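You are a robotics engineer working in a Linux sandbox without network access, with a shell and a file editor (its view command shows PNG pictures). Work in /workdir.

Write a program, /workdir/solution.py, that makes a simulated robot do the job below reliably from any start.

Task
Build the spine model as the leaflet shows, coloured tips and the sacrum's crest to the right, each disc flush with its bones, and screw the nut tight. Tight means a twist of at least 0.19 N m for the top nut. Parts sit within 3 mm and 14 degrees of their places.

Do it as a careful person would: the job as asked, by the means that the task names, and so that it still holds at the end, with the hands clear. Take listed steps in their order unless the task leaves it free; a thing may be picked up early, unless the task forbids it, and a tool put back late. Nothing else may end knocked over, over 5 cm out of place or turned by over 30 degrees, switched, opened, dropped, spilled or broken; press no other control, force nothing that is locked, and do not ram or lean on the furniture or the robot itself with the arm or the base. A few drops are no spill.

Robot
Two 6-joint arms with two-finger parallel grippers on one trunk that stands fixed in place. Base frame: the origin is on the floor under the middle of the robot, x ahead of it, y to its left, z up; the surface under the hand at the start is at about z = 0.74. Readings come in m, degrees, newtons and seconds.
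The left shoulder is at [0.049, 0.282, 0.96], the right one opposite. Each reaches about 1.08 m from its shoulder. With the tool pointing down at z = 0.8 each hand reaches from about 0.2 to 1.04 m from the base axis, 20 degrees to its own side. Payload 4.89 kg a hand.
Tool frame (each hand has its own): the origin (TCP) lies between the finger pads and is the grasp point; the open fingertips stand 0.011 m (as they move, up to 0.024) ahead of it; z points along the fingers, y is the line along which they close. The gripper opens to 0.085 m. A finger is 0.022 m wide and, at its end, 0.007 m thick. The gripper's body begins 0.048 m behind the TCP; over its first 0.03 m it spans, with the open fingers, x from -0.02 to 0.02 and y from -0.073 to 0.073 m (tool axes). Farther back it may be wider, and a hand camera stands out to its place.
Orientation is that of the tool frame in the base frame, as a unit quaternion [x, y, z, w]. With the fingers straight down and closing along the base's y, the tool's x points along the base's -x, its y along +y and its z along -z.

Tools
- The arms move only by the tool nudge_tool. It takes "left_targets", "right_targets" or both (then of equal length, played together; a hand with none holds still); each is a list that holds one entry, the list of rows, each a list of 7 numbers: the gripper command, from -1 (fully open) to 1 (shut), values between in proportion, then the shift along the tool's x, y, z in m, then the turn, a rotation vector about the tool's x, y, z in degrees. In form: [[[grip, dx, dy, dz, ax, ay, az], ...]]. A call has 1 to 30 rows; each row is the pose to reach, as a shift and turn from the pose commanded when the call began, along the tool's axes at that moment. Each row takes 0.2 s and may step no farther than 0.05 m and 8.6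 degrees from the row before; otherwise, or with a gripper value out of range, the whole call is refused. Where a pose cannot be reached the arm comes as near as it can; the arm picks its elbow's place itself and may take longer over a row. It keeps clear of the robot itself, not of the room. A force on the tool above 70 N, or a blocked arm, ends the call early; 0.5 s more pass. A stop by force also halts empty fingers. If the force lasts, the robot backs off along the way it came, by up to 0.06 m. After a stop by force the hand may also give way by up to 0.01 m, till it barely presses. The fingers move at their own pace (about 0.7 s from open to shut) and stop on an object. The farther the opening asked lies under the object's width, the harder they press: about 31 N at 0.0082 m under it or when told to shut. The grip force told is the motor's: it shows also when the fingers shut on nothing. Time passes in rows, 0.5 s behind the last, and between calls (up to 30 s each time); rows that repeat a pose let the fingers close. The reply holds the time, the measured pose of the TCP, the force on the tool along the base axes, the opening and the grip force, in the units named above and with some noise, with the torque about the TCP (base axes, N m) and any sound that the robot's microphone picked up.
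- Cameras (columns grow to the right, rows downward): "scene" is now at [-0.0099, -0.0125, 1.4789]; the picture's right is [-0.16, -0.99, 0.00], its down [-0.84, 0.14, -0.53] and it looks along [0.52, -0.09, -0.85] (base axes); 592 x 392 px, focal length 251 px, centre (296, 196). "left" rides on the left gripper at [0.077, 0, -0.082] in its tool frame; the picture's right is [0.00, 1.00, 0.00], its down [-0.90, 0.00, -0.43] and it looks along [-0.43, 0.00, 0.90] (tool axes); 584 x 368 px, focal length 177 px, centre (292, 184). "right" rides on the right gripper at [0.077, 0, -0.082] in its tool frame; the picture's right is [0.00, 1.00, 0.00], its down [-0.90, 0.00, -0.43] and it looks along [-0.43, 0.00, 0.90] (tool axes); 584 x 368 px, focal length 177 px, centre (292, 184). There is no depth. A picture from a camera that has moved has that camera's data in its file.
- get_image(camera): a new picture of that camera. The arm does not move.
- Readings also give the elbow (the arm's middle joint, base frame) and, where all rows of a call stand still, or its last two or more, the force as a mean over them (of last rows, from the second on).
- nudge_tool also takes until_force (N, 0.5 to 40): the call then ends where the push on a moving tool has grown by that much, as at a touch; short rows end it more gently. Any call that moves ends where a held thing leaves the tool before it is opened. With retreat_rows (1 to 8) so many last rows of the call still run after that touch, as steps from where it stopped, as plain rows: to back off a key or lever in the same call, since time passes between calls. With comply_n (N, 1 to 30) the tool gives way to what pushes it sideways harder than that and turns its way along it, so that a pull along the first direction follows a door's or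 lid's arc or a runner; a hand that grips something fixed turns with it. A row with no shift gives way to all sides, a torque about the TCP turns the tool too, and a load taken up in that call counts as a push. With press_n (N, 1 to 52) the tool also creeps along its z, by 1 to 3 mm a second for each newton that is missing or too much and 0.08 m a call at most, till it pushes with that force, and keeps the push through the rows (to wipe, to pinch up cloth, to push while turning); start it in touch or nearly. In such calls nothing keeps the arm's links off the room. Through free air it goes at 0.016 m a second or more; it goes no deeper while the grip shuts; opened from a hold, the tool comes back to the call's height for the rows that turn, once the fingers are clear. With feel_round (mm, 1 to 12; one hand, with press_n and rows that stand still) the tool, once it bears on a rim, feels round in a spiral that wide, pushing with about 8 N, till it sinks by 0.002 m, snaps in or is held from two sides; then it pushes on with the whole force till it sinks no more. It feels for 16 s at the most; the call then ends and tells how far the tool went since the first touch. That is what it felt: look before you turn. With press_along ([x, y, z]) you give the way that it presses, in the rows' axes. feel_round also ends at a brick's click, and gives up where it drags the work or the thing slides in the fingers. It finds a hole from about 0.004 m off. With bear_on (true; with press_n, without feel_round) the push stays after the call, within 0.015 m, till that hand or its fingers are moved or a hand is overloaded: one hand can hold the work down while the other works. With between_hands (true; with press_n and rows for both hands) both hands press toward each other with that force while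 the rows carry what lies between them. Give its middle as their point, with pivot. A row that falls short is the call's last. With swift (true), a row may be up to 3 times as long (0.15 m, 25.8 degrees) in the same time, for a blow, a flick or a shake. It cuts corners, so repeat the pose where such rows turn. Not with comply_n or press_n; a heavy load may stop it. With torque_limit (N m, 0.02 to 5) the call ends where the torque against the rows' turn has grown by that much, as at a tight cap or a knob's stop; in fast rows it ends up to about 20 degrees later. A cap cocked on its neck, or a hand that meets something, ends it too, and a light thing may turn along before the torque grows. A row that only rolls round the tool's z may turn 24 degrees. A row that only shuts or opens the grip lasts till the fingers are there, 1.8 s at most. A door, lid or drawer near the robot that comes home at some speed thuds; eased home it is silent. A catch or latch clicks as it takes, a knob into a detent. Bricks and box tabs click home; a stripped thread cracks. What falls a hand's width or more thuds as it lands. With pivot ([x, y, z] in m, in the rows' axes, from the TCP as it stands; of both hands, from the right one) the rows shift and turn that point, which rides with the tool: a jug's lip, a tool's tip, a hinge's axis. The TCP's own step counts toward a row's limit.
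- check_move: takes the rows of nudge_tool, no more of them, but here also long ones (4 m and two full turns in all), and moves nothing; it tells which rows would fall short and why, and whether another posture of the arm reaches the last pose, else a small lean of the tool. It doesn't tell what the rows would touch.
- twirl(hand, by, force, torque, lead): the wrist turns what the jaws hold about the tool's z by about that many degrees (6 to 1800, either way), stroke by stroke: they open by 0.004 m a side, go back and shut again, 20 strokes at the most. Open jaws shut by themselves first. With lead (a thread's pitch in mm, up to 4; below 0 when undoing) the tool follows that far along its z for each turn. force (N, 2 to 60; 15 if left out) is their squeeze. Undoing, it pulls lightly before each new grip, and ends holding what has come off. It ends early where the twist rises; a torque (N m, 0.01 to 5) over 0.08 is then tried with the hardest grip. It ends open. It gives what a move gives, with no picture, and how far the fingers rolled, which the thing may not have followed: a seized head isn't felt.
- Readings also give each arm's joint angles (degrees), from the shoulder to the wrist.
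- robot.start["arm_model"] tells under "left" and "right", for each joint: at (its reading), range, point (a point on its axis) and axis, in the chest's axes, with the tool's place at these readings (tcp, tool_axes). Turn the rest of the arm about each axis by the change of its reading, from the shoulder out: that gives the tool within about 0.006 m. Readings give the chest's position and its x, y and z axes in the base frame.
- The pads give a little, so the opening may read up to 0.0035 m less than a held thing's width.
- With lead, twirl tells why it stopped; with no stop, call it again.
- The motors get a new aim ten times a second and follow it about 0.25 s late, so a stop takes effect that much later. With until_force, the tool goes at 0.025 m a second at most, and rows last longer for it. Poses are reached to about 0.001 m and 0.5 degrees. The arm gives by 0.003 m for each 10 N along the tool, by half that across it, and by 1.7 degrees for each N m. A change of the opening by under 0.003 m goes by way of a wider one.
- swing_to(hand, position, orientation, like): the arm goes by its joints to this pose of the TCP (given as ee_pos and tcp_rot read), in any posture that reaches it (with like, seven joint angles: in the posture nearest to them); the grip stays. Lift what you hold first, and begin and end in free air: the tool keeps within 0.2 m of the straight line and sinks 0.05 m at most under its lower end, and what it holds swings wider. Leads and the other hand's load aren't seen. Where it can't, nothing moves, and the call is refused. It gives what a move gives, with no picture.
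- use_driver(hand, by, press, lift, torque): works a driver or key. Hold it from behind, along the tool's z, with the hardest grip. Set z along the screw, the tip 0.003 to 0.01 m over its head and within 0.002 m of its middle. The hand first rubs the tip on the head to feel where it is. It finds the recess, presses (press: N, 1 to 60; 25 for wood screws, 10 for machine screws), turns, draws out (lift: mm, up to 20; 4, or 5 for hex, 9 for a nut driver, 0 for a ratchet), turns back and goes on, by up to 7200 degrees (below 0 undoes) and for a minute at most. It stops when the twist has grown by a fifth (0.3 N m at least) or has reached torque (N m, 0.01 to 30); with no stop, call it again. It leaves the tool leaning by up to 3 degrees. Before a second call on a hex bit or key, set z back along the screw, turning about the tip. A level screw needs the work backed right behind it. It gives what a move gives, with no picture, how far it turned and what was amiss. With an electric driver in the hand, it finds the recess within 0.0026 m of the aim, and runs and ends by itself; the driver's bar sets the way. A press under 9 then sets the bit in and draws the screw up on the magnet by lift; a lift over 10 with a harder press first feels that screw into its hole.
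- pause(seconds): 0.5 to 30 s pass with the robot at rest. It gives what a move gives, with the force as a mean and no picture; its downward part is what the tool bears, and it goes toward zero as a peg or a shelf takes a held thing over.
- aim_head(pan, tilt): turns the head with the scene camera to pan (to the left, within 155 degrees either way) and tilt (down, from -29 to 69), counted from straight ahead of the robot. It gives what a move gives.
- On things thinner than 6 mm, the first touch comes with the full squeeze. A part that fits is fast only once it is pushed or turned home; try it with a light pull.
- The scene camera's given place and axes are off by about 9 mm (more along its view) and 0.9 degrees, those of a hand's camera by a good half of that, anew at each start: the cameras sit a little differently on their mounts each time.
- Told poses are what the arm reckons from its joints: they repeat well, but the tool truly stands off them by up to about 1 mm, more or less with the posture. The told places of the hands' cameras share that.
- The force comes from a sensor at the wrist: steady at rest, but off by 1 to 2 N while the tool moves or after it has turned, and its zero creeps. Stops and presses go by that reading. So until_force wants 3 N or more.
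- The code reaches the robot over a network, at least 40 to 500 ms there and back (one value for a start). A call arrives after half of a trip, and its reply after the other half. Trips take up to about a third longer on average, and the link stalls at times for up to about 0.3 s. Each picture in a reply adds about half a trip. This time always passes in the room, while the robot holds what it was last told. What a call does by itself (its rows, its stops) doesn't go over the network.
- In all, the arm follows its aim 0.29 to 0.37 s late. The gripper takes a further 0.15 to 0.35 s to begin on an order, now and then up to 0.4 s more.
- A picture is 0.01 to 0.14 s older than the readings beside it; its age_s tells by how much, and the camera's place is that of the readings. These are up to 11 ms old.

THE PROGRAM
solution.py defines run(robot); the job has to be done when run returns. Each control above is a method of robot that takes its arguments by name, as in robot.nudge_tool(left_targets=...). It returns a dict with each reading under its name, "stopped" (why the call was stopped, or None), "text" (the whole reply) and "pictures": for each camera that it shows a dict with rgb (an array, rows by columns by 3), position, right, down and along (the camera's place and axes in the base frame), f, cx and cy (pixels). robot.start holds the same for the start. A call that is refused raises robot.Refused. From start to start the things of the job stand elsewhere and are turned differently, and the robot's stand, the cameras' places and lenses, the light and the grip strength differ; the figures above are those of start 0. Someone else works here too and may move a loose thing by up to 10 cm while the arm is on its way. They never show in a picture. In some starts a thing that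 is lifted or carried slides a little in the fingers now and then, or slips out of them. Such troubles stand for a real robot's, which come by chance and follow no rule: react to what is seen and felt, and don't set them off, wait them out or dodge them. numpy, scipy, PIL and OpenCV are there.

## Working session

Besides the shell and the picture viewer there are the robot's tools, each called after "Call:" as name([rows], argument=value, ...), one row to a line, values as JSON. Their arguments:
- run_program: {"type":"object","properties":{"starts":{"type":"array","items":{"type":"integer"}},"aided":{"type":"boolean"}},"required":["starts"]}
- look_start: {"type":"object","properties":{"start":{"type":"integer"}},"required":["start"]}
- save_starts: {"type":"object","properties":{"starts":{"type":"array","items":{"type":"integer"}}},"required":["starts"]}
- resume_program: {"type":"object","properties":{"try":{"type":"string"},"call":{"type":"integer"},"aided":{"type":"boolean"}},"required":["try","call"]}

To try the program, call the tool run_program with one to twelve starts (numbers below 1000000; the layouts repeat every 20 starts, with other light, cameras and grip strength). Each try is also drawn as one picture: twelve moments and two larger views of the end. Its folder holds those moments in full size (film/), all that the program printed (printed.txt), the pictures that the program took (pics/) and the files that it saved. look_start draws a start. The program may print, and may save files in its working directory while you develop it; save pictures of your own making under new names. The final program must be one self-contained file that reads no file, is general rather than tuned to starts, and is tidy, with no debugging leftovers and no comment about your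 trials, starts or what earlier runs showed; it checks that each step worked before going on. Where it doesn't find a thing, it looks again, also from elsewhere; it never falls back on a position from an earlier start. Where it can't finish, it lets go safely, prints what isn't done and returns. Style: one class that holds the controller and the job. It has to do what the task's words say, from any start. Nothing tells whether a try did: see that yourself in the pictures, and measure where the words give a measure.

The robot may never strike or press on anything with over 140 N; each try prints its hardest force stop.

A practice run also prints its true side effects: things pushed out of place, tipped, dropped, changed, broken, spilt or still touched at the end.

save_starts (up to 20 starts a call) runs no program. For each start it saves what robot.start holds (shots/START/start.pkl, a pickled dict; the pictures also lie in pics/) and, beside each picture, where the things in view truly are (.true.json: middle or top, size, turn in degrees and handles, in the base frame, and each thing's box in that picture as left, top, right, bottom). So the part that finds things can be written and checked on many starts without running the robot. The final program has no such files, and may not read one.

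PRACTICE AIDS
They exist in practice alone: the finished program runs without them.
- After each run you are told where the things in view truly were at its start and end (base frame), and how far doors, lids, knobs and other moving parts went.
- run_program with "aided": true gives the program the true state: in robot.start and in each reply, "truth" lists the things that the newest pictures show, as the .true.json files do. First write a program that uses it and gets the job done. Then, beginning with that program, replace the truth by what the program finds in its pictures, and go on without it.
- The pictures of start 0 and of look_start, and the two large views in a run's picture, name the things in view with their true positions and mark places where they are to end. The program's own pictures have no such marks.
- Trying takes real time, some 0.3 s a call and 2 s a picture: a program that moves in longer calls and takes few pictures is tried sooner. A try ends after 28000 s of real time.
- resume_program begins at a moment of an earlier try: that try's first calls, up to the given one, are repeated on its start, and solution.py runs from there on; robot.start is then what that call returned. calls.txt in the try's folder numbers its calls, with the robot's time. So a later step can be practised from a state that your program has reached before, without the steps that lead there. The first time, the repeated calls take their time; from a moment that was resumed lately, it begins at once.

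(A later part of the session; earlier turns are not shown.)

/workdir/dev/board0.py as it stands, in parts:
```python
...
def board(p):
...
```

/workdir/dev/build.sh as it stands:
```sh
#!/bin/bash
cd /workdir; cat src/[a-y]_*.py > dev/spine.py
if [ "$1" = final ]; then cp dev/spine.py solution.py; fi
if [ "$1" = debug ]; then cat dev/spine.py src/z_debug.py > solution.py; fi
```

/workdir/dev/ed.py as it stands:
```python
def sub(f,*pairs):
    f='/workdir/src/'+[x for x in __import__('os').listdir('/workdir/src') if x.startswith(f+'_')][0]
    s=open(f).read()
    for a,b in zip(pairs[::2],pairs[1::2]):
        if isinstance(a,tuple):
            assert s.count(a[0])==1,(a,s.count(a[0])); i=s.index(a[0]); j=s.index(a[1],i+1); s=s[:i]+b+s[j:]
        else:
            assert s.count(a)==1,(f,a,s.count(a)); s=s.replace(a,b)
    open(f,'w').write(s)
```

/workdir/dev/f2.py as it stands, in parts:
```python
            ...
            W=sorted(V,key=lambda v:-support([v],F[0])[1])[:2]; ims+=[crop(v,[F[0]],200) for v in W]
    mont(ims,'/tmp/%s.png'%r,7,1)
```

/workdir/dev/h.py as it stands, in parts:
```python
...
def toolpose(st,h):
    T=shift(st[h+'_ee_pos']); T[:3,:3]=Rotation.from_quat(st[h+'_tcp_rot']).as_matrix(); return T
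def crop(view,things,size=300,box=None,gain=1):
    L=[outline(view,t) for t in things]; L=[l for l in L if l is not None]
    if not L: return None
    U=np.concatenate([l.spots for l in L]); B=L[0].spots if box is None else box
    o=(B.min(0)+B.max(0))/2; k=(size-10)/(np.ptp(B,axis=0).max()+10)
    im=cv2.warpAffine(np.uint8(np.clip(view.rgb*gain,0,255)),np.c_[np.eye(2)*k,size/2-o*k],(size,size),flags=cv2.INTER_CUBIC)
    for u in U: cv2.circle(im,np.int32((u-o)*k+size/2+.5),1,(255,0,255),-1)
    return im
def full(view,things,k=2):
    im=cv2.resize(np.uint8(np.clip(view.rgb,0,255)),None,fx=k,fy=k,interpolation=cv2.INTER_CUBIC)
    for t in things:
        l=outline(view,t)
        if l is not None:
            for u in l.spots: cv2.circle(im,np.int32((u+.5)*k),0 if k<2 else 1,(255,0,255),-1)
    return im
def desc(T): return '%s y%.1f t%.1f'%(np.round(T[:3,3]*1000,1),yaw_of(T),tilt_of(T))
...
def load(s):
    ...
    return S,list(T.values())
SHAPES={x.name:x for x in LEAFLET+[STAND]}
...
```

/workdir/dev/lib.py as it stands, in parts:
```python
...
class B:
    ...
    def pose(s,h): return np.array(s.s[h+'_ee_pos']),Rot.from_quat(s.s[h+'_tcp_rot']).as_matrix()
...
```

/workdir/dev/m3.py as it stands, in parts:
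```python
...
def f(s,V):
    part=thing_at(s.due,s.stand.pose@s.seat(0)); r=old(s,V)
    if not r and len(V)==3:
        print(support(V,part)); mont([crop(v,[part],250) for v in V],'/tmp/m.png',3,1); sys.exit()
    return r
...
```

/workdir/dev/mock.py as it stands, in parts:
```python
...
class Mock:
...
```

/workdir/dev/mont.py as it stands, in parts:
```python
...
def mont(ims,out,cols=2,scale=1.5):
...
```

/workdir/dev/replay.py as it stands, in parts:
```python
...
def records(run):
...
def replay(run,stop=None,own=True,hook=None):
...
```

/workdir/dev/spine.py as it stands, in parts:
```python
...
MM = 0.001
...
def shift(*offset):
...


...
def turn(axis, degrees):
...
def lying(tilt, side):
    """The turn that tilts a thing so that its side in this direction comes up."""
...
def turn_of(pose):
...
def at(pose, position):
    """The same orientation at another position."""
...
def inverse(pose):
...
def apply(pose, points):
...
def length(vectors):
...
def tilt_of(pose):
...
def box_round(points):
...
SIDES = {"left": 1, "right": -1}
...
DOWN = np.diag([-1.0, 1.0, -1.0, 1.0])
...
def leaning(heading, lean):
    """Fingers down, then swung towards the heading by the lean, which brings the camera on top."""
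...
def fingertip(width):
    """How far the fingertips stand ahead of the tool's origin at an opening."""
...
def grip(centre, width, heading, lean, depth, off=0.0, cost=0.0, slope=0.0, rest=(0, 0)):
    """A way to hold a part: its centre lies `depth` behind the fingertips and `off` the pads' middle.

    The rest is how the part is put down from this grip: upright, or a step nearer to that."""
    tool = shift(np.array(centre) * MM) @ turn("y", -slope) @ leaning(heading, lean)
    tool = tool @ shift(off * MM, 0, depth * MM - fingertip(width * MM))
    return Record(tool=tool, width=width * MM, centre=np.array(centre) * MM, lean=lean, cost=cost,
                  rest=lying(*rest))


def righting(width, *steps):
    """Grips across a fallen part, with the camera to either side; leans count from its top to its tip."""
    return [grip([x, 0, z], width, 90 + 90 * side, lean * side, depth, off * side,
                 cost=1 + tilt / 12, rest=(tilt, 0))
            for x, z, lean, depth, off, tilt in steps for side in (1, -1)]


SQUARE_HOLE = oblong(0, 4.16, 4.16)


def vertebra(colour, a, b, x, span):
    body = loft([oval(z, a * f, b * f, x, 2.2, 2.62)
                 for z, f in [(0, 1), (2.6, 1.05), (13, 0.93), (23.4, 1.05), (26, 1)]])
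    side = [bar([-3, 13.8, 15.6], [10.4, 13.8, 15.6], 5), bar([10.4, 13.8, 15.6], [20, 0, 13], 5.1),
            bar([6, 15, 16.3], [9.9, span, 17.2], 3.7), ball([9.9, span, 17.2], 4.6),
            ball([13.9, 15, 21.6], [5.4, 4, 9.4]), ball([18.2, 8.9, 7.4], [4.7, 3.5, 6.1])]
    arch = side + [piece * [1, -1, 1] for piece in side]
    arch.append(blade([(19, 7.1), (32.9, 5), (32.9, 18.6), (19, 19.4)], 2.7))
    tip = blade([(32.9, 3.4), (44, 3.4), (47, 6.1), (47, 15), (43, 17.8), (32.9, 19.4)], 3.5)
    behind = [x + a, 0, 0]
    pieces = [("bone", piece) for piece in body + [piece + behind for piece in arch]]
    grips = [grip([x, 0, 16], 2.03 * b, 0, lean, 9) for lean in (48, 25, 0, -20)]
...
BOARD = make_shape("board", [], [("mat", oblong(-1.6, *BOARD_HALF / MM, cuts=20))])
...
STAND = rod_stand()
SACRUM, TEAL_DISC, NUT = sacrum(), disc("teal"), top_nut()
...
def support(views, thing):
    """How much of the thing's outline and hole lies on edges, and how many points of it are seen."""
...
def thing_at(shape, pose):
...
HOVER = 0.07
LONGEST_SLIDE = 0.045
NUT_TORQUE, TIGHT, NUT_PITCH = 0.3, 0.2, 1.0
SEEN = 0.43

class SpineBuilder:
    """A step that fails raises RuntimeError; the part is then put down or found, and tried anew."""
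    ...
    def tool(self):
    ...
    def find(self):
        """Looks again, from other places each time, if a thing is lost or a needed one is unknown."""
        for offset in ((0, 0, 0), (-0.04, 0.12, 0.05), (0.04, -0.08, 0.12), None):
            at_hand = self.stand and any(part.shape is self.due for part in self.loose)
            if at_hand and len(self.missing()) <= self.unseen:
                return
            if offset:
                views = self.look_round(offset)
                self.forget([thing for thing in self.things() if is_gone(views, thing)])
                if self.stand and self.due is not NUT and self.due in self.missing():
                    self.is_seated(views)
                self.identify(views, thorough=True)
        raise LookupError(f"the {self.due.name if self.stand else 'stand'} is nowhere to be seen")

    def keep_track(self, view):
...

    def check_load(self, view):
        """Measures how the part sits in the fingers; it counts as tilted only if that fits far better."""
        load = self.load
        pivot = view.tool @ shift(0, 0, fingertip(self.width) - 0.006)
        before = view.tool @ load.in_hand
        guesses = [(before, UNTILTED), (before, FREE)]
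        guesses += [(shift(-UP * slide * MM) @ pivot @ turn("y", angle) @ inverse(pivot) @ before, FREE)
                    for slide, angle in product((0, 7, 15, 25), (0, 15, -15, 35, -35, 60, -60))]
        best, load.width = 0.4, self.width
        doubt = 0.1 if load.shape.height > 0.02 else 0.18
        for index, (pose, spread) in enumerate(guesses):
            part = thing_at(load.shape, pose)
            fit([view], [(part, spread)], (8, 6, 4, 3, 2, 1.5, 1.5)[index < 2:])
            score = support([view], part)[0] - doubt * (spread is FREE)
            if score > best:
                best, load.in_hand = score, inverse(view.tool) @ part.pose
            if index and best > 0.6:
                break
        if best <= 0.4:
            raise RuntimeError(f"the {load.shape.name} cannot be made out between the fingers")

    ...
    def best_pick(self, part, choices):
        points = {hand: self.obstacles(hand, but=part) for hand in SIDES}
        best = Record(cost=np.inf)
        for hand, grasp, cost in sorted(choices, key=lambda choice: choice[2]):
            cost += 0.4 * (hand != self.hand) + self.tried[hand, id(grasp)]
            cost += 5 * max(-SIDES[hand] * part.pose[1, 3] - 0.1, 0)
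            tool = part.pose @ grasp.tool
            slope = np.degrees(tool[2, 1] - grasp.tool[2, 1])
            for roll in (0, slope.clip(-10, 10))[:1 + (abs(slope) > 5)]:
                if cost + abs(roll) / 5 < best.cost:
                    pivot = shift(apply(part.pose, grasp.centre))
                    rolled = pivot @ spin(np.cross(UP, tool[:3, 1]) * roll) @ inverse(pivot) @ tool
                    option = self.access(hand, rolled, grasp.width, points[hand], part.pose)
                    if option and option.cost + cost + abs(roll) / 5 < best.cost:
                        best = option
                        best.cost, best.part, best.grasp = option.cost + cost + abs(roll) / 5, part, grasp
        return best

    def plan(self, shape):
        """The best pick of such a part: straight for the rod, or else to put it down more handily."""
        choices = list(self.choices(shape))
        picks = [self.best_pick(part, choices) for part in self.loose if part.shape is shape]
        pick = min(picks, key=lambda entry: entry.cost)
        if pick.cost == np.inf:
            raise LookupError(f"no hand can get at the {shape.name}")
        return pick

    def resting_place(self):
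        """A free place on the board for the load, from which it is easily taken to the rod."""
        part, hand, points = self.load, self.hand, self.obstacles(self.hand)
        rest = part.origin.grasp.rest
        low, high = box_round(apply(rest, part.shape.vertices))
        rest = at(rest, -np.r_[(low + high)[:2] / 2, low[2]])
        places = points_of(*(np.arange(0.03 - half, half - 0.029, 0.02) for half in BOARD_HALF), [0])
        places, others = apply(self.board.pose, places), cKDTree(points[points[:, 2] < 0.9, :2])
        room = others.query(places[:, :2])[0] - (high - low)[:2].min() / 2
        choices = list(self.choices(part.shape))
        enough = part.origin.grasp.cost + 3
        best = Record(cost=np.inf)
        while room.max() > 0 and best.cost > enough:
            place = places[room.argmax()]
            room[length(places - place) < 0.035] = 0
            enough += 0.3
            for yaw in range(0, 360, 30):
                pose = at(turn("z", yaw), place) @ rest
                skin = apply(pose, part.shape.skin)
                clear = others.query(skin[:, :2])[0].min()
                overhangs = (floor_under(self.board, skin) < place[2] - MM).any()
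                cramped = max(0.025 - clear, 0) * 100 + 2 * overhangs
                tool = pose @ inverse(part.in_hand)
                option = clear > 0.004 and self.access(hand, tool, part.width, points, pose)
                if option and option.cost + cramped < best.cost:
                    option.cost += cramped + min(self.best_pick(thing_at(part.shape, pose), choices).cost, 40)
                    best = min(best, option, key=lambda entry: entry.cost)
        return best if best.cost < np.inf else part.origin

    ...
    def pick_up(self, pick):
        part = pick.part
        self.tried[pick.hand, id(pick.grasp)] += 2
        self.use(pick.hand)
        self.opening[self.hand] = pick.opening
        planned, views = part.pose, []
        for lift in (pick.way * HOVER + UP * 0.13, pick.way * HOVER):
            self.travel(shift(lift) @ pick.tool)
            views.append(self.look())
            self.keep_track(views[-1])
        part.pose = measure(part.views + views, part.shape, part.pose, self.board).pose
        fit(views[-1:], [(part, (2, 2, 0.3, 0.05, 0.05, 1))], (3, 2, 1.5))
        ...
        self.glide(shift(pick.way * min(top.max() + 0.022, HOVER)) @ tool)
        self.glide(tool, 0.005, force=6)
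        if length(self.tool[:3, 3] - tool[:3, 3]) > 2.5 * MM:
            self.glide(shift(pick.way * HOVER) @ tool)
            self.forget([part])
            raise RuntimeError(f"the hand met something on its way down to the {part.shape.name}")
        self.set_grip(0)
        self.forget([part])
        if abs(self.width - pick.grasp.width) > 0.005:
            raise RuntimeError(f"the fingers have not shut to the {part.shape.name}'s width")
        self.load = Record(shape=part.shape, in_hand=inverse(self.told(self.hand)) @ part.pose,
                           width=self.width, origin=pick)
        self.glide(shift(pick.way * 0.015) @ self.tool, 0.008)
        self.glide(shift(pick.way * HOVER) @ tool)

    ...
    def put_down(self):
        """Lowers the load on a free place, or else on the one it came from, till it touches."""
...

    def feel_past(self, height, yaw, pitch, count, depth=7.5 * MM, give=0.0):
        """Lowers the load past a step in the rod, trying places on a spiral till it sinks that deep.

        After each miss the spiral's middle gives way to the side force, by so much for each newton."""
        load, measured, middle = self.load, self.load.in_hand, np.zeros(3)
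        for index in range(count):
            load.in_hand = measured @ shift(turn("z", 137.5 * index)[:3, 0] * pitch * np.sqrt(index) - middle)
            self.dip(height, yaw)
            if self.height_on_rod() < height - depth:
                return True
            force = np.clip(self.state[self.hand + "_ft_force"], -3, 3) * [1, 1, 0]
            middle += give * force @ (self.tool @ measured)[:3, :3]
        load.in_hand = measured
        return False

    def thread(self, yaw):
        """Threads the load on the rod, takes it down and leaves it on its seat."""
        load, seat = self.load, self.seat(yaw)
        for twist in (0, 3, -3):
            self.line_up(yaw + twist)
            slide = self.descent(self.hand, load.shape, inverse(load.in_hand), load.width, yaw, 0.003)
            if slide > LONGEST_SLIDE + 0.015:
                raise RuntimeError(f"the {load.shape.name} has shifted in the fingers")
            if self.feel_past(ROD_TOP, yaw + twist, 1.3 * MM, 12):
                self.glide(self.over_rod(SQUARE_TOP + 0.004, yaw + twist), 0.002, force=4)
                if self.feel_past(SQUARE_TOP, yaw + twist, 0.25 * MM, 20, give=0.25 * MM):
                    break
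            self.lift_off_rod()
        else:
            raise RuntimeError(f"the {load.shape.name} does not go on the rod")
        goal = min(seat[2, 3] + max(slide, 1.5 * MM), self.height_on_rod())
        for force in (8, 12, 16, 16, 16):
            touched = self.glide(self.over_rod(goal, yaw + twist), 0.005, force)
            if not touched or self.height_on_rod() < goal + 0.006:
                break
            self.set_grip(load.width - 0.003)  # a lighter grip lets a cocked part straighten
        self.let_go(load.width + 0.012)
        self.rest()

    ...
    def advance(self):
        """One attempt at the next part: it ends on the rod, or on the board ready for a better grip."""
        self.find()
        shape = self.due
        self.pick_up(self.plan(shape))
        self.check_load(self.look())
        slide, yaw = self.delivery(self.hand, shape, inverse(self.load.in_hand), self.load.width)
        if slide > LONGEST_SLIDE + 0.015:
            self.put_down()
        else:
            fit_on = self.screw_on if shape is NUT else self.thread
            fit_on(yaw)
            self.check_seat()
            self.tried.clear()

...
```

```bash
cd /workdir/dev && export OMP_NUM_THREADS=1; python replay.py 020_start13 66 78 | cut -c1-130; echo; python replay.py 020_start102 64 99| cut -c1-130; echo; python replay.py 020_start103 66 72| cut -c1-130; python replay.py 020_start103 135 141| cut -c1-130; python - <<'EOF'
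from replay import *
for s in (13,100,101,102,103,104,105,106,107,108,109,112):
    R=records('020_start%d'%s); out=[]
    for i,(n,kw,o,who) in enumerate(R):
        if who[-5:-2]==['pick_up','set_grip','follow']:
            h=list(kw)[0].split('_')[0]
            if o[h+'_ee_pos'][2]>.78 or o[h+'_grip_width']<.01:
                out.append('%d:%s %.0fN %s'%(i,h[0],o[h+'_finger_force'],[round(1000*r[2][h+'_grip_width'],1) for r in R[i:i+14] if 't' in r[2] and r[0]=='nudge_tool']))
    print(s,*out,sep='\n   ')
EOF
```

```text
66 get_image pick_up>look 
67 101.8 l pick_up>glide [587.8  30.9 842.3] F [-0.5, 0.0, 0.1] w 0.0684   
68 104.6 l pick_up>glide [589.   34.4 796.7] F [0.7, 0.2, 0.4] w 0.0684   
69 106.6 l pick_up>set_grip [589.   34.3 796.3] F [0.2, 0.3, 0.0] w 0.0479   
70 107.8 l pick_up>glide [588.5  33.5 810.7] F [0.0, 0.2, -1.4] w 0.0479   
71 109.2 l pick_up>glide [588.   29.2 865.9] F [0.1, 0.2, -1.6] w 0.0479   
72 110.3 l look>rest [588.1  29.2 865.8] F [-0.2, 0.2, -1.7] w 0.0479   
73 get_image look 
74 check_move put_down>travel>reaches 
75 114.6 l put_down>travel [600.2 -25.7 866.5] F [-0.3, -0.3, 0.2] w 0.0479   
76 117.4 l put_down>glide [603.4 -25.2 838.9] F [-0.6, -0.5, -0.1] w 0.0 stopped in row 12 (left hand): the held thing left the to
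77 119.2 l make_safe>let_go>set_grip [603.5 -25.2 839. ] F [-0.6, -0.3, -0.5] w 0.0299   

64 get_image pick_up>look 
65 check_move pick_up>travel>reaches 
66 103.2 l pick_up>travel [646.6  65.9 865.2] F [3.1, 2.6, 4.2] w 0.0685   
67 104.4 l pick_up>look>rest [646.5  65.9 865.4] F [3.4, 2.2, 4.2] w 0.0685   
68 get_image pick_up>look 
69 106.7 l pick_up>glide [647.7  64.8 841.4] F [3.1, 2.0, 2.4] w 0.0685   
70 109.5 l pick_up>glide [651.2  62.6 796.3] F [-0.6, -0.3, 0.8] w 0.0685   
71 111.5 l pick_up>set_grip [651.3  62.6 796.3] F [-0.2, -0.5, 0.5] w 0.0481   
72 112.7 l pick_up>glide [649.9  62.8 810.6] F [0.6, 0.2, -0.7] w 0.0481   
73 114.0 l pick_up>glide [646.2  66.6 865.9] F [0.6, -0.3, -1.3] w 0.0481   
74 115.2 l look>rest [646.1  66.6 865.6] F [0.4, -0.1, -1.2] w 0.0481   
75 get_image look 
76 check_move put_down>travel>reaches 
77 121.4 l put_down>travel [663.7  60.7 865.8] F [-2.5, -1.2, -4.3] w 0.0481   
78 126.2 l put_down>travel [680.8  55.3 866.9] F [-6.1, -1.5, -7.5] w 0.0481   
79 127.2 l put_down>travel [680.8  55.2 866.9] F [-6.3, -1.6, -7.5] w 0.0481   
80 132.7 l put_down>glide [674.7  55.4 796.8] F [-0.3, -0.6, -0.7] w 0.0481   
81 134.1 l put_down>let_go>set_grip [674.7  55.4 796.9] F [-0.1, -0.5, 0.5] w 0.0685   
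82 135.5 l put_down>glide [680.9  55.2 866.9] F [-0.5, -1.2, 0.4] w 0.0685   
83 136.7 l put_down>look>rest [680.9  55.2 866.7] F [-0.4, -1.1, 0.1] w 0.0685   
84 get_image put_down>look 
85 check_move pick_up>travel>reaches 
86 140.1 l pick_up>travel [681.8  65.  992.1] F [-1.9, -1.8, -0.5] w 0.0685   
87 141.3 l pick_up>look>rest [681.8  64.9 992.1] F [-2.0, -1.5, -0.3] w 0.0685   
88 get_image pick_up>look 
89 check_move pick_up>travel>reaches 
90 143.3 l pick_up>travel [682.2  64.9 862.1] F [-1.0, -1.4, 1.0] w 0.0685   
91 144.5 l pick_up>look>rest [682.2  64.8 862.3] F [-1.2, -1.6, 0.9] w 0.0685   
92 get_image pick_up>look 
93 146.2 l pick_up>glide [680.3  65.6 838.2] F [-1.3, -0.8, 0.5] w 0.0685   
94 149.0 l pick_up>glide [676.   65.6 792.3] F [-0.3, -0.7, 0.0] w 0.0685   
95 151.0 l pick_up>set_grip [676.1  65.7 792.5] F [0.3, -0.8, -0.6] w 0.0481   
96 152.2 l pick_up>glide [677.3  65.6 807.1] F [0.3, -0.1, -2.3] w 0.0481   
97 154.2 l pick_up>glide [682.5  65.4 862.2] F [-0.3, -0.6, -0.4] w 0.0 stopped in row 3 (left hand): the held thing left the tool
98 155.8 l make_safe>let_go>set_grip [682.5  65.4 862.2] F [0.0, -0.7, -0.8] w 0.03   

66 get_image pick_up>look 
67 99.0 l pick_up>glide [602.5  93.  838.8] F [-3.2, 1.2, -1.8] w 0.0685   
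68 101.9 l pick_up>glide [599.8  90.  792.6] F [-0.4, 0.2, -0.3] w 0.0685   
69 104.2 l pick_up>set_grip [599.7  89.9 792.3] F [-0.6, 0.0, -0.3] w 0.048   
70 105.4 l pick_up>glide [600.6  90.5 807.5] F [0.0, 0.3, -2.1] w 0.048   
71 107.5 l pick_up>glide [604.1  94.1 862.3] F [-0.1, 0.0, -0.8] w 0.0 stopped in row 3 (left hand): the held thing left the tool;
135 get_image pick_up>look 
136 219.2 l pick_up>glide [604.1  92.7 838.8] F [-0.4, -0.4, -0.2] w 0.0685   
137 222.3 l pick_up>glide [601.7  90.7 792.8] F [0.1, 0.6, -0.1] w 0.0685   
138 224.4 l pick_up>set_grip [601.6  90.7 792.8] F [0.4, 1.0, 0.0] w 0.048   
139 225.6 l pick_up>glide [602.6  92.  807.9] F [0.6, 0.5, -0.2] w 0.0486   
140 228.0 l pick_up>glide [605.6  94.6 862.8] F [0.6, 0.1, -0.4] w 0.0 stopped in row 3 (left hand): the held thing left the tool;
13
   69:l 33N [47.9, 47.9, 47.9, 47.9, 0.0, 29.9, 29.9, 85.3]
100
   71:r 43N [6.8, 6.8, 6.8, 6.8, 6.8, 6.8]
101
   72:r 27N [6.6, 6.6, 6.6, 6.6, 6.6, 6.6, 6.6]
102
   71:l 26N [48.1, 48.1, 48.1, 48.1, 48.1, 48.1, 48.1, 68.5, 68.5]
   95:l 26N [48.1, 48.1, 0.0, 30.0, 30.0, 85.3, 85.3]
103
   69:l 26N [48.0, 48.0, 0.0, 30.1, 30.1, 85.1, 85.1, 85.1]
   138:l 27N [48.0, 48.6, 0.0, 30.1, 30.1, 85.1, 85.1, 85.1]
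   207:l 27N [7.0, 7.0, 7.0, 7.0, 7.0, 7.0, 27.2, 27.2]
   230:l 27N [7.0, 7.0, 7.0, 7.0, 7.0, 6.7, 27.5, 27.5]
   317:r 27N [6.7, 6.7, 6.7, 6.7, 6.7, 6.7]
104
   69:l 35N [48.1, 48.1, 48.1, 48.1, 48.1, 48.1, 48.1]
105
   71:l 30N [48.1, 48.1, 48.1, 48.1, 48.1, 48.1]
   109:r 30N [48.1, 48.1, 48.1, 48.1, 48.1, 48.1]
106
   72:r 34N [6.9, 6.9, 6.9, 6.9, 6.9, 6.9]
   307:r 33N [46.5, 46.5, 46.5, 46.5, 46.5, 46.5]
107
   71:l 33N [48.0, 48.0, 48.0, 48.0, 48.0, 48.0]
108
   71:l 25N [47.9, 47.9, 47.9, 47.9, 47.9, 47.9]
109
   72:r 28N [0.0, 30.0, 30.0, 85.1, 85.1, 85.1]
   135:l 33N [47.9, 47.9, 47.9, 47.9, 47.9, 68.0, 68.0, 68.0]
   159:r 34N [47.9, 47.9, 47.9, 47.9, 47.9, 47.9, 47.9]
   197:r 33N [48.4, 48.4, 48.4, 48.4, 48.4, 48.4]
112
   69:l 38N [48.0, 48.0, 48.0, 48.0, 48.0, 48.0, 48.0]
```

```bash
cd /workdir/dev && export OMP_NUM_THREADS=1; cat > g1.py <<'EOF'
from replay import *
import glob,os
C=Counter(); L=Counter()
for d in sorted(glob.glob('/workdir/runs/01[3-79]_start*')+glob.glob('/workdir/runs/02*_start*')):
    if not os.path.exists(d+'/rec.pkl'): continue
    r=os.path.basename(d); R=records(r); key=None
    for i,(n,kw,o,who) in enumerate(R):
        if 'pick_up' in who and 'set_grip' in who and n=='nudge_tool':
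            h=list(kw)[0].split('_')[0]; T=toolpose(o,h); w=o[h+'_grip_width']*1000; z=T[2,3]
            if w<3 or o[h+'_finger_force']<5: continue
            kind='crest' if w<9 else 'nut' if w<28 else 'disc' if w<36 else 'sac48' if z>.785 and 47<w<50 else 'wide'
            key=(kind,int(round(tilt_of(T@DOWN)/24))*24); C[key]+=1; F=o[h+'_finger_force']; i0=i
        if 'left the tool' in (o.get('stopped') or ''):
            L[key]+=1; print(r,key,'%.0fN'%F,who[-5:-3],[round(1000*x[2][h+'_grip_width'],1) for x in R[i0:i] if x[0]=='nudge_tool'][:8])
print({k:'%d/%d'%(L[k],C[k]) for k in sorted(C)})
EOF
python g1.py
```

```text
014_start15 ('disc', 48) 32N ['line_up', 'travel'] [32.8, 32.8, 32.8, 32.8]
014_start15 ('disc', 48) 32N ['line_up', 'travel'] [32.8, 32.8, 32.8, 32.8]
014_start15 ('disc', 24) 32N ['line_up', 'travel'] [32.8, 32.8, 32.8, 32.8]
019_start1 ('disc', 24) 28N ['put_down', 'glide'] [33.2, 33.2, 33.2, 33.2, 33.2, 33.2, 33.2, 33.2]
019_start11 ('disc', 48) 36N ['line_up', 'travel'] [32.9, 32.9, 32.9]
019_start19 ('sac48', 48) 38N ['line_up', 'travel'] [48.0, 48.0, 48.0]
019_start19 ('nut', 24) 38N ['put_down', 'travel'] [25.7, 25.7, 25.7, 25.7, 25.7]
019_start5 ('disc', 24) 40N ['line_up', 'travel'] [32.9, 32.9, 32.9]
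020_start101 ('disc', 24) 27N ['line_up', 'travel'] [32.9, 32.9, 32.9]
020_start102 ('sac48', 48) 26N ['pick_up', 'glide'] [48.1, 48.1]
020_start103 ('sac48', 48) 26N ['pick_up', 'glide'] [48.0, 48.0]
020_start103 ('sac48', 48) 27N ['pick_up', 'glide'] [48.0, 48.6]
020_start13 ('sac48', 0) 33N ['put_down', 'glide'] [47.9, 47.9, 47.9, 47.9]
{('crest', 0): '0/1', ('crest', 48): '0/13', ('disc', 0): '0/8', ('disc', 24): '4/13', ('disc', 48): '3/117', ('nut', 0): '0/31', ('nut', 24): '1/8', ('sac48', 0): '1/5', ('sac48', 48): '4/24', ('wide', 0): '0/19', ('wide', 24): '0/45', ('wide', 48): '0/102'}
```

```bash
cd /workdir/dev && export OMP_NUM_THREADS=1; python summ.py 020_start{13,100,101,103,104,105} > /tmp/a.txt 2>&1 & python summ.py 020_start{102,106,107,108,109,112} > /tmp/b.txt 2>&1; wait; cat /tmp/a.txt /tmp/b.txt | sed 's/ L[0-9][0-9] L[0-9][0-9] / /g; s/ S[5-9][0-9]\/1//g'
```

```text
020_start13 
58 sacrum l0 L63 !put_down@76 []
020_start100 
58 sacrum r48 | 97 teal d r48 q3 | 139 red ve r48 | 176 red di r48 | 213 orange r51 | 250 teal d r48 | 286 yellow r25 | 322 teal d l48 | 361 green  l48 | 398 teal d l48 L73 L72(1,0mm y-3 t0) | 438 blue v r25 | 476 top nu r-25 L80 put | 500 top nu r0 []
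020_start101 
58 sacrum r48 | 100 teal d r48 | 139 red ve r51 q6 | 183 red di r48 L83 L78(1,-2mm y5 t0) | 219 orange r-20 L75 put | 247 orange r51 | 285 teal d r48 | 323 yellow r51 | 361 teal d r48 L65 L76(2,-10mm y-2 t16) q20X L73 q20X L77 q5 jam1 | 471 green  l48 L73(2,-1mm y-1 t0) L75 q3 | 513 teal d l25 L75 !thread@530 !pick_up@598 | 651 teal d l25 q3 | 692 blue v r0 | 731 top nu r0 [(530, 'thud')]
020_start103 !pick_up@71 !pick_up@140 | 193 sacrum l180 L66 put | 219 sacrum l130 L68(2,-0mm y0 t0) put !pick_up@252 | 304 sacrum r48 L67(6,0mm y-1 t7) L71 t12X L66 t12X L70 t5 q7 jam5 | 408 teal d r48 | 445 red ve r51 | 483 red di r48 L78 L84(4,-0mm y-0 t0) | 519 orange l25 | 558 teal d l48 | 595 yellow r48 q2 | 636 teal d l48 L77(1,0mm y4 t1) L74 | 676 green  l0 L78(2,0mm y-1 t0) L71 | 714 teal d l48 | 752 blue v r25 | 790 top nu r0 [(402, 'thud')]
020_start104 
58 sacrum l48 | 97 teal d l48 | 138 red ve l48 | 177 red di r48 | 216 orange l48 | 256 teal d l48 | 294 yellow r51 | 336 teal d r0 q2 | 373 green  l48 | 411 teal d l-25 | 447 blue v l0 | 484 top nu l-25 L75 put | 508 top nu l0 []
020_start105 
58 sacrum l48 L73 L83(4,-1mm y1 t7) !thread@85 put | 95 sacrum r48 L66(2,-2mm y1 t0) L73 q2 | 137 teal d r48 q6 | 180 red ve r51 S49/1 | 220 red di r48 | 256 orange r48 q2 | 294 teal d r48 | 331 yellow r48 | 368 teal d r48 q2 | 405 green  r48 | 441 teal d r0 L77(2,-2mm y1 t0) L71 q9 | 486 blue v r48 q2 | 525 top nu r0 L65(2,-2mm y-0 t0) L81(1,-1mm y-1 t14) t30X put | 593 top nu r0 t17 []bash:  6646 Killed                     python summ.py 020_start{102,106,107,108,109,112} > /tmp/b.txt 2>&1
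```

```bash
cd /workdir/dev && export OMP_NUM_THREADS=1; cat > g2.py <<'EOF'
from replay import *
ims=[]
for r in ('020_start13','020_start102'):
    m,b,S=replay(r)
    T=[t for t in b.loose if t.shape is m.SACRUM][0]; print(desc(T.pose),T.pose[:3,:3].round(2),T.score,desc(b.board.pose),desc(b.stand.pose), b.fixtures[0].min(0),b.fixtures[0].max(0))
    V=sorted(T.views,key=lambda v:-m.support([v],T)[1])[:3]
    t=thing_at(SACRUM,T.pose)
    ims+=[full(v,[t],1) for v in V[:2]]
    pickle.dump(dict(board=b.board.pose,stand=b.stand.pose,fix=b.fixtures,loose=[(t.shape.name,t.pose) for t in b.loose]),open(f'/tmp/{r}.pkl','wb'))
mont(ims,'/tmp/m.png',2,1)
EOF
python g2.py; cat p1.py
```

```text
[645.3 -25.9 792.7] y9.7 t120.3 [[-0.51 -0.04  0.86]
 [ 0.05  1.    0.07]
 [-0.86  0.08 -0.5 ]] 0.5696292463978108 [486.2 -75.  749.1] y0.0 t0.0 [465.8 -62.8 749.2] y-90.0 t0.0 [ 0.675 -0.413  0.74 ] [0.849 0.078 1.006]
[588.   56.  808.8] y-86.0 t179.3 [[ 1.    0.02  0.01]
 [ 0.02 -1.    0.01]
 [ 0.01 -0.01 -1.  ]] 0.6369193446404507 [535.4  25.5 749. ] y0.1 t0.0 [515.2  37.6 749.1] y-90.0 t0.0 [ 0.751 -0.146  0.74 ] [0.924 0.344 1.007]
from mock import *
def builder(m):
    b=SpineBuilder(m); b.board=thing_at(BOARD,m.board); b.stand=m.stand; b.loose=[t for t in m.th if t is not m.stand]
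    b.fixtures=[apply(m.leaf,points_of([0],np.linspace(-.24,.24,33),np.arange(0,.3,.014))),apply(m.board,BOARD_PEG)]
    return b
def stacked(m,b,n):
    for sh in LEAFLET[:n]:
        t=[t for t in b.loose if t.shape is sh][0]; b.forget([t]); t.seat=b.seat(0); t.pose=b.stand.pose@t.seat; b.stack.append(t)
if __name__=='__main__':
  for n in map(int,sys.argv[1:]):
    sh=LEAFLET[n]
    for rest in [np.eye(4),*sh.rests]:
        out=[]
        for lay in range(20):
            m=Mock(lay,lay); b=builder(m); stacked(m,b,n); t=[t for t in b.loose if t.shape is sh][0]; ch=list(b.choices(sh))
            for k in range(2):
                m.scatter(t,rest); pk=b.best_pick(t,ch); out.append(pk.cost)
        print(sh.name,'%.0f'%tilt_of(rest),'fail',sum(np.isinf(out)),'/',len(out),' '.join('%.0f'%c for c in out),flush=True)
```

View /tmp/m.png

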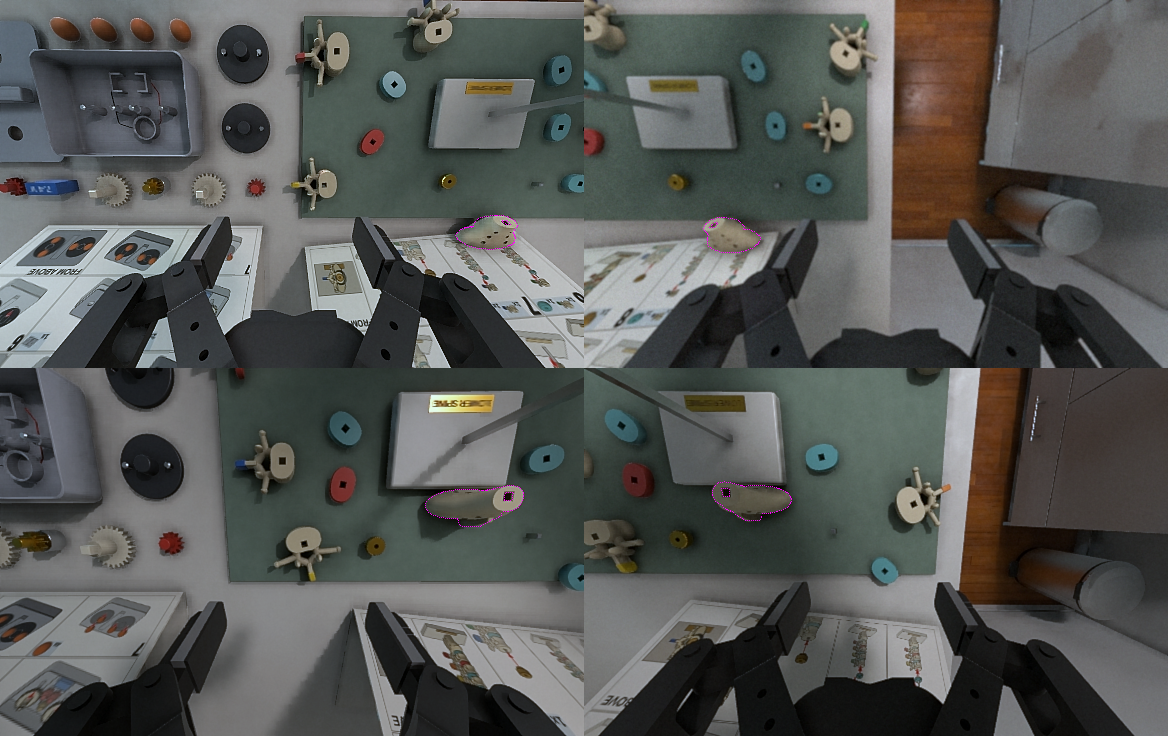

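```bash
cd /workdir/dev && export OMP_NUM_THREADS=1; cat > e11.py <<'EOF'
from ed import sub
sub('b','''    return Record(tool=tool, width=width * MM, centre=np.array(centre) * MM, lean=lean, cost=cost,
                  rest=lying(*rest))
''','''    return Record(tool=tool, width=width * MM, centre=np.array(centre) * MM, lean=lean, cost=cost,
                  rest=lying(*rest), kind=(width, heading, lean), exact=True)


def makeshifts(part):
    """Grips worked out for a part that lies awkwardly, good enough to carry it to a free place."""
    middle = apply(part.pose, part.shape.skin.mean(0))
    for heading, lean, roll in product(range(0, 360, 15), (0, 20, 40, -20, -40), (0, 20, -20)):
        frame = inverse(part.pose) @ at(leaning(heading, lean) @ turn("x", roll), middle)
        skin = apply(inverse(frame), part.shape.skin)
        for off, depth in product(np.arange(-0.024, 0.025, 0.008), (-0.01, 0.003, 0.012)):
            beyond = np.maximum(abs(skin[:, 0] - off) - 0.011, skin[:, 2] - depth)
            inner, outer = skin[beyond < -3 * MM], skin[beyond < MM]
            if len(inner) < 12 or np.ptp(outer[:, 1]) > 0.07:
                continue
            low, high = box_round(outer)[:, 1]
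            left, right = (outer[abs(outer[:, 1] - y) < 1.5 * MM].mean(0) for y in (low, high))
            width, centre = high - low + MM, (left + right) / 2
            skew = length((left - right)[::2]) / width
            taper = (high - low - np.ptp(inner[:, 1])) / 0.008
            if max(skew, taper) < 0.7:
                yield Record(tool=frame @ shift(off, centre[1], depth - fingertip(width)), width=width,
                             centre=apply(frame, centre), rest=at(part.pose, 0), kind=heading % 180 // 30,
                             cost=10 * (skew + taper) + 100 * length(centre) + abs(roll) / 20, exact=False)
''')
sub('e','''self.tried[hand, id(grasp)]''','''self.tried[hand, grasp.kind]''',
'''        part = pick.part
        self.tried[pick.hand, id(pick.grasp)] += 2
''','''        part = pick.part
        self.tried[pick.hand, pick.grasp.kind] += 2
''','''        self.tried[pick.hand, id(pick.grasp)] += 2
''','''        self.tried[pick.hand, pick.grasp.kind] += 2
''',('''        choices = list(self.choices(shape))
        picks =''','''        if pick.cost == np.inf:'''),'''        choices = list(self.choices(shape))
        parts = [part for part in self.loose if part.shape is shape]
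        picks = [self.best_pick(part, choices) for part in parts]
        for part in parts:
            if min(pick.cost for pick in picks) > LAST_RESORT:
                choices = [(hand, grasp, LAST_RESORT + grasp.cost) for grasp in makeshifts(part) for hand in SIDES]
                picks.append(self.best_pick(part, choices))
        pick = min(picks, key=lambda entry: entry.cost)
''','''LONGEST_SLIDE = 0.045
''','''LONGEST_SLIDE = 0.045
LAST_RESORT = 22
''','''        if abs(self.width - pick.grasp.width) > 0.005:''','''        if abs(self.width - pick.grasp.width) > (0.005 if pick.grasp.exact else pick.grasp.width / 2):''',
'''        self.pick_up(self.plan(shape))
''','''        pick = self.plan(shape)
        self.pick_up(pick)
''','''        if slide > LONGEST_SLIDE + 0.015:
            self.put_down()''','''        if slide > LONGEST_SLIDE + 0.015 or not pick.grasp.exact:
            self.put_down()''','> 12:\n                raise LookupError','> 20:\n                raise LookupError')
EOF
python e11.py; ./build.sh; cat > p2.py <<'EOF'
from p1 import *
def say(pk):
    if pk.cost==np.inf: return 'none'
    g=pk.grasp; return '%.1f %s w%.0f c%s close%s appr%s tilt%.0f'%(pk.cost,pk.hand[0],g.width/MM,(g.centre/MM).round(),g.tool[:3,1].round(1),g.tool[:3,2].round(1),tilt_of(pk.tool@DOWN))
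if __name__=='__main__':
  for r in sys.argv[1:]:
    d=pickle.load(open(f'/tmp/{r}.pkl','rb')); b=SpineBuilder(Mock(0)); b.board=thing_at(BOARD,d['board']); b.stand=thing_at(STAND,d['stand']); b.fixtures=d['fix']; b.loose=[thing_at(SH[n],T) for n,T in d['loose']]
    for k in range(3):
        t0=time.time()
        try: pk=b.plan(SACRUM); print(r,say(pk),'%.0fs'%(time.time()-t0)); b.tried[pk.hand,pk.grasp.kind]+=8
        except LookupError as e: print(e,time.time()-t0); break
EOF
python p2.py 020_start13 020_start102
```

```text
020_start13 26.8 r w50 c[ 4.  1. 17.] close[0.3 0.9 0.2] appr[ 0.8 -0.4  0.5] tilt20 23s
020_start13 27.2 l w50 c[ 4.  1. 17.] close[0.3 0.9 0.2] appr[ 0.8 -0.4  0.5] tilt20 23s
020_start13 29.5 r w46 c[ 1. -0. 15.] close[-0.4  0.9  0.1] appr[0.8 0.3 0.6] tilt20 61s
020_start102 26.2 l w47 c[11.  5. 32.] close[ 1.  -0.2  0. ] appr[0.1 0.3 0.9] tilt20 4s
020_start102 26.4 r w53 c[13. 11. 34.] close[-0.8  0.6 -0.3] appr[-0.5 -0.1  0.9] tilt28 5s
020_start102 26.5 r w52 c[ 12. -15.  42.] close[-0.6 -0.7 -0.3] appr[-0.2 -0.2  0.9] tilt20 5s
```

```bash
cd /workdir/dev && ./build.sh debug; sed -n 60,72p ../runs/020_start13/calls.txt | cut -c1-150; grep -n "" ../runs/020_start102/calls.txt | sed -n 78,100p | cut -c1-100
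```

```text
60 95.5 s nudge_tool
61 96.6 s pause
62 96.7 s get_image
63 96.9 s check_move
64 98.5 s nudge_tool
65 99.5 s pause
66 99.6 s get_image
67 101.8 s nudge_tool
68 104.6 s nudge_tool
69 106.6 s nudge_tool
70 107.8 s nudge_tool
71 109.2 s nudge_tool
72 110.3 s pause
78:78 126.2 s nudge_tool
79:79 127.2 s nudge_tool
80:80 132.7 s nudge_tool
81:81 134.1 s nudge_tool
82:82 135.5 s nudge_tool
83:83 136.7 s pause
84:84 136.8 s get_image
85:85 137.7 s check_move
86:86 140.1 s nudge_tool
87:87 141.3 s pause
88:88 141.4 s get_image
89:89 141.8 s check_move
90:90 143.3 s nudge_tool
91:91 144.5 s pause
92:92 144.6 s get_image
93:93 146.2 s nudge_tool
94:94 149.0 s nudge_tool
95:95 151.0 s nudge_tool
96:96 152.2 s nudge_tool
97:97 154.2 s nudge_tool
98:98 155.8 s nudge_tool
99:99 157.2 s nudge_tool
100:100 157.3 s check_move
```

Call:
resume_program(try="020_start13", call=78)

```text
start 13: the program ran to its end; ended at 1997 s after 1106 calls; force stops 0; side effects: none; picture: runs/021_start13/film.png
truly, at the start (base frame, m): model sacrum middle [0.588, 0.035, 0.779], turned 82.0 degrees; spinal disc middle [0.394, 0.047, 0.754], turned -66.0 degrees; red-tipped vertebra middle [0.379, -0.348, 0.764], turned -87.0 degrees; spinal disc middle [0.51, -0.252, 0.754], turned -124.0 degrees; orange-tipped vertebra middle [0.485, 0.161, 0.764], turned -90.0 degrees; spinal disc middle [0.418, -0.225, 0.754], turned -44.0 degrees; yellow-tipped vertebra middle [0.585, -0.355, 0.764], turned -87.0 degrees; spinal disc middle [0.484, 0.073, 0.754], turned -90.0 degrees; green-tipped vertebra middle [0.367, 0.207, 0.764], turned 147.0 degrees; spinal disc middle [0.583, 0.139, 0.754], turned -7.0 degrees; blue-tipped vertebra middle [0.327, -0.18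, 0.764], turned -169.0 degrees; top nut middle [0.579, -0.109, 0.756], turned 3.0 degrees; idler gear middle [0.595, -0.46, 0.75], turned -90.0 degrees; drive gear middle [0.6, -0.55, 0.761], turned -90.0 degrees; kneading disc middle [0.488, -0.475, 0.751], turned -90.0 degrees; gear motor middle [0.59, -0.64, 0.76], turned -90.0 degrees
truly, at the end (base frame, m): model sacrum middle [0.465, -0.071, 0.797], turned -90.0 degrees; spinal disc middle [0.465, -0.062, 0.939], turned -90.0 degrees; red-tipped vertebra middle [0.465, -0.085, 0.852], turned -90.0 degrees; orange-tipped vertebra middle [0.465, -0.082, 0.888], turned -90.0 degrees; spinal disc middle [0.465, -0.063, 0.975], turned -91.0 degrees; yellow-tipped vertebra middle [0.467, -0.081, 0.924], turned -85.0 degrees; spinal disc middle [0.465, -0.063, 0.832], turned -90.0 degrees; green-tipped vertebra middle [0.465, -0.083, 0.96], turned -91.0 degrees; blue-tipped vertebra middle [0.465, -0.087, 0.996], turned -90.0 degrees; top nut middle [0.465, -0.063, 1.014], turned -120.0 degrees; machine housing middle [0.461, -0.66, 0.765], turned -90.0 degrees; massage knob middle [0.341, -0.69, 0.753], turned 90.0 degrees; massage knob middle [0.341, -0.63, 0.753], turned 90.0 degrees; gear motor middle [0.59, -0.64, 0.76], turned -90.0 degrees; drive gear middle [0.6, -0.73, 0.761], turned -90.0 degrees; massage knob middle [0.341, -0.57, 0.753], turned 90.0 degrees
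Trying again: the sacrum does not lie as expected.
Trying again: the sacrum has left the fingers.
Trying again: the sacrum has left the fingers.
Trying again: the sacrum is not seen where it was.
The spine model is built and its nut is tight.
```

Call:
resume_program(try="020_start102", call=99)

```text
start 102: the program ran to its end; ended at 1553 s after 729 calls; force stops 0; side effects: none; picture: runs/022_start102/film.png
truly, at the start (base frame, m): model sacrum middle [0.651, 0.06, 0.779], turned -44.0 degrees; spinal disc middle [0.395, 0.182, 0.754], turned -45.0 degrees; red-tipped vertebra middle [0.399, -0.245, 0.764], turned 7.0 degrees; spinal disc middle [0.565, -0.11, 0.754], turned -100.0 degrees; orange-tipped vertebra middle [0.589, 0.296, 0.764], turned 116.0 degrees; spinal disc middle [0.497, -0.11, 0.754], turned 140.0 degrees; yellow-tipped vertebra middle [0.661, -0.157, 0.764], turned 14.0 degrees; spinal disc middle [0.534, 0.153, 0.754], turned 12.0 degrees; green-tipped vertebra middle [0.39, 0.293, 0.764], turned -166.0 degrees; spinal disc middle [0.696, 0.242, 0.754], turned -44.0 degrees; blue-tipped vertebra middle [0.54, -0.214, 0.764], turned -90.0 degrees; top nut middle [0.648, -0.061, 0.756], turned -36.0 degrees; spine leaflet middle [0.87, 0.118, 0.873], turned -97.0 degrees; idler gear middle [0.645, -0.36, 0.75], turned -90.0 degrees; drive gear middle [0.65, -0.45, 0.761], turned -90.0 degrees; kneading disc middle [0.538, -0.375, 0.751], turned -90.0 degrees
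truly, at the end (base frame, m): model sacrum middle [0.515, 0.029, 0.797], turned -90.0 degrees; red-tipped vertebra middle [0.515, 0.016, 0.852], turned -90.0 degrees; orange-tipped vertebra middle [0.514, 0.019, 0.888], turned -90.0 degrees; yellow-tipped vertebra middle [0.515, 0.02, 0.924], turned -90.0 degrees; spinal disc middle [0.515, 0.038, 0.975], turned 89.0 degrees; green-tipped vertebra middle [0.515, 0.018, 0.96], turned -91.0 degrees; blue-tipped vertebra middle [0.514, 0.014, 0.996], turned -91.0 degrees; top nut middle [0.515, 0.037, 1.014], turned -106.0 degrees; massage knob middle [0.391, -0.59, 0.753], turned 90.0 degrees; machine housing middle [0.511, -0.56, 0.765], turned -90.0 degrees; massage knob middle [0.391, -0.53, 0.753], turned 90.0 degrees
Trying again: the fingers have not shut to the top nut's width.
The spine model is built and its nut is tight.
```

```bash
cd /workdir/dev && export OMP_NUM_THREADS=1; cat > story.py <<'EOF'
"story.py RUN [stop]: picks, put-downs and troubles; saves /tmp/RUN.png with the in-hand views"
from replay import *
from p2 import say
r=sys.argv[1]; ims=[]
def pd(T): return '%s up%s'%((T[:3,3]*1000).round(),T[2,:3].round(2))
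def hook(m,b,p):
    m.print=lambda *a:print('   ',p.i,*a)
    def wrap(name,before=None,after=None):
        f=getattr(b,name)
        def g(*a,**k):
            x=before and before(*a); res=f(*a,**k); after and after(x,res,*a); return res
        setattr(b,name,g)
    wrap('pick_up',lambda pk:print(p.i,pk.part.shape.name,pd(pk.part.pose),'%.2f'%pk.part.score,'|',say(pk)))
    def cl(pre,res,V):
        d=inverse(pre)@b.load.in_hand; t=thing_at(SHAPES[b.load.shape.name],V.tool@b.load.in_hand)
        print('   ',p.i,'load w%.1f %.2f'%(b.width*1000,m.support([V],m.thing_at(b.load.shape,t.pose))[0]),(d[:3,3]*1000).round(),turn_of(d).round())
        W=Record(**vars(V)); W.screens=V.screens[:1]; im=crop(W,[t],250)
        if im is not None: cv2.putText(im,str(p.i),(3,14),0,.5,(255,255,0)); ims.append(im)
    wrap('check_load',lambda V:b.load.in_hand,cl)
    wrap('resting_place',None,lambda x,res:print('    put',pd(res.tool@b.load.in_hand),'%.1f'%res.cost))
    wrap('feel_past',lambda *a:p.i,lambda i,res,*a:p.i-i>1 and print('    feel',a[0],p.i-i,res))
replay(r,int(sys.argv[2]) if len(sys.argv)>2 else None,hook=hook)
if ims: mont(ims[-int(sys.argv[3]) if len(sys.argv)>3 else 0:],'/tmp/%s.png'%r,5,1)
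EOF
python story.py 021_start13 600 > /tmp/a.txt 2>&1 & python story.py 022_start102 200 > /tmp/b.txt 2>&1; wait; cat /tmp/a.txt /tmp/b.txt; python replay.py 021_start13 | cut -c1-150 | grep -v dip
```

```text
108 sacrum [643. -23. 767.] up[ 0.99 -0.1  -0.12] 0.47 | 27.1 r w61 c[12.  7. 27.] close[ 0.4 -0.3  0.9] appr[-0.9 -0.3  0.3] tilt35
    116 Trying again: the sacrum does not lie as expected.
168 sacrum [645. -27. 793.] up[-0.86  0.09 -0.51] 0.60 | 26.8 l w50 c[ 4.  1. 17.] close[0.3 0.9 0.3] appr[ 0.8 -0.4  0.4] tilt20
    180 Trying again: the sacrum has left the fingers.
332 sacrum [673. -23. 798.] up[ 0.58  0.06 -0.81] 0.48 | 27.7 r w56 c[ 3. -1. 21.] close[ 0.2 -1.   0. ] appr[-0.6 -0.1  0.8] tilt0
    345 Trying again: the sacrum has left the fingers.
397 sacrum [672. -23. 800.] up[-0.51 -0.03 -0.86] 0.60 | 26.9 l w37 c[ 8. -1. 20.] close[-1.  -0.   0.2] appr[ 0.2 -0.3  0.9] tilt28
    413 load w43.9 0.63 [ 1. -0.  1.] [0. 0. 0.]
    put [326. -63. 810.] up[-0.51 -0.03 -0.86] 32.7
421 sacrum [326. -61. 811.] up[-0.51 -0.05 -0.86] 0.74 | 23.7 r w58 c[ 7.  1. 42.] close[-0.9  0.1  0.5] appr[0.4 0.7 0.6] tilt40
    438 load w59.8 0.67 [-5.  2. -0.] [1. 5. 1.]
    put [591. -20. 810.] up[-0.51 -0.05 -0.86] 40.0
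446 sacrum [592. -22. 811.] up[-0.49 -0.03 -0.87] 0.64 | 24.1 r w58 c[ 6. -4. 39.] close[-0.9 -0.2  0.5] appr[ 0.5 -0.6  0.6] tilt40
    461 load w60.8 0.57 [-1. -3.  1.] [-0. -0. -1.]
    put [591. -21. 810.] up[-0.49 -0.03 -0.87] 40.0
518 sacrum [621.   6. 809.] up[ 0.01  0.01 -1.  ] 0.62 | 19.0 l w7 c[27.  0. 34.] close[0. 1. 0.] appr[-0.8  0.   0.6] tilt49
    534 load w6.8 0.54 [-4.  0. -1.] [-0. -0.  2.]
    put [606.   5. 760.] up[0.99 0.   0.14] 2.4
542 sacrum [608.   8. 763.] up[0.99 0.07 0.11] 0.73 | 2.4 r w7 c[31.  0. 34.] close[0. 1. 0.] appr[-0.7  0.  -0.7] tilt36
    552 Trying again: the sacrum is not seen where it was.
108 sacrum [588.  56. 809.] up[ 0.01 -0.01 -1.  ] 0.64 | 26.0 r w47 c[11.  2. 33.] close[ 1.  -0.2  0. ] appr[-0.2 -0.6  0.8] tilt40
    123 load w48.7 0.63 [ 2. -1.  0.] [-0. -0. -0.]
    put [ 388. -105.  809.] up[ 0.01 -0.01 -1.  ] 19.0
130 sacrum [ 388. -106.  811.] up[ 0.   -0.01 -1.  ] 0.76 | 19.0 r w7 c[27.  0. 34.] close[-0. -1.  0.] appr[-0.8  0.   0.6] tilt50
    145 load w7.1 0.73 [-3. -1.  1.] [ 0. -0. -0.]
    put [ 425. -105.  760.] up[ 0.99 -0.    0.14] 2.0
153 sacrum [ 429. -103.  761.] up[ 0.99 -0.06  0.08] 0.74 | 2.0 r w7 c[31.  0. 34.] close[0. 1. 0.] appr[-0.7  0.  -0.7] tilt37
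    169 load w6.7 0.53 [-1.  2. -1.] [ 1. -0.  0.]
    178 load w6.7 0.66 [ 5. -1. -1.] [-2. -6.  1.]
192 teal disc [ 497. -110.  749.] up[-0.  0.  1.] 0.80 | 0.0 r w33 c[0. 0. 5.] close[ 1. -0.  0.] appr[ 0.   0.7 -0.7] tilt48
180 407.2 l pick_up>glide [650.2 -18.  796.4] F [-0.2, -0.2, -0.9] w 0.0 stopped in row 2 (left hand): the held thing left the tool; the commanded pos
345 659.8 r pick_up>glide [680.1 -21.2 840. ] F [0.3, 0.1, -0.4] w 0.0 stopped in row 3 (right hand): the held thing left the tool; the commanded pose
464 867.1 r put_down>glide [612.3   2.1 808.7] F [-1.0, 1.3, 1.4] w 0.0353 stopped in row 16 (right hand): the force on the tool changed by as much as
1094 1969.4 r screw_on>tighten [ 465.6  -62.4 1037.6] F [-0.6, -0.2, -0.6] w 0.0389 it turns too hard, or the strokes slip, at about 0.27 N m  377.0
1096 1984.9 r screw_on>tighten [ 465.9  -62.4 1038.3] F [-0.7, -0.7, -0.1] w 0.0385 the twist at the wrist rose to the torque asked for  0.0
```

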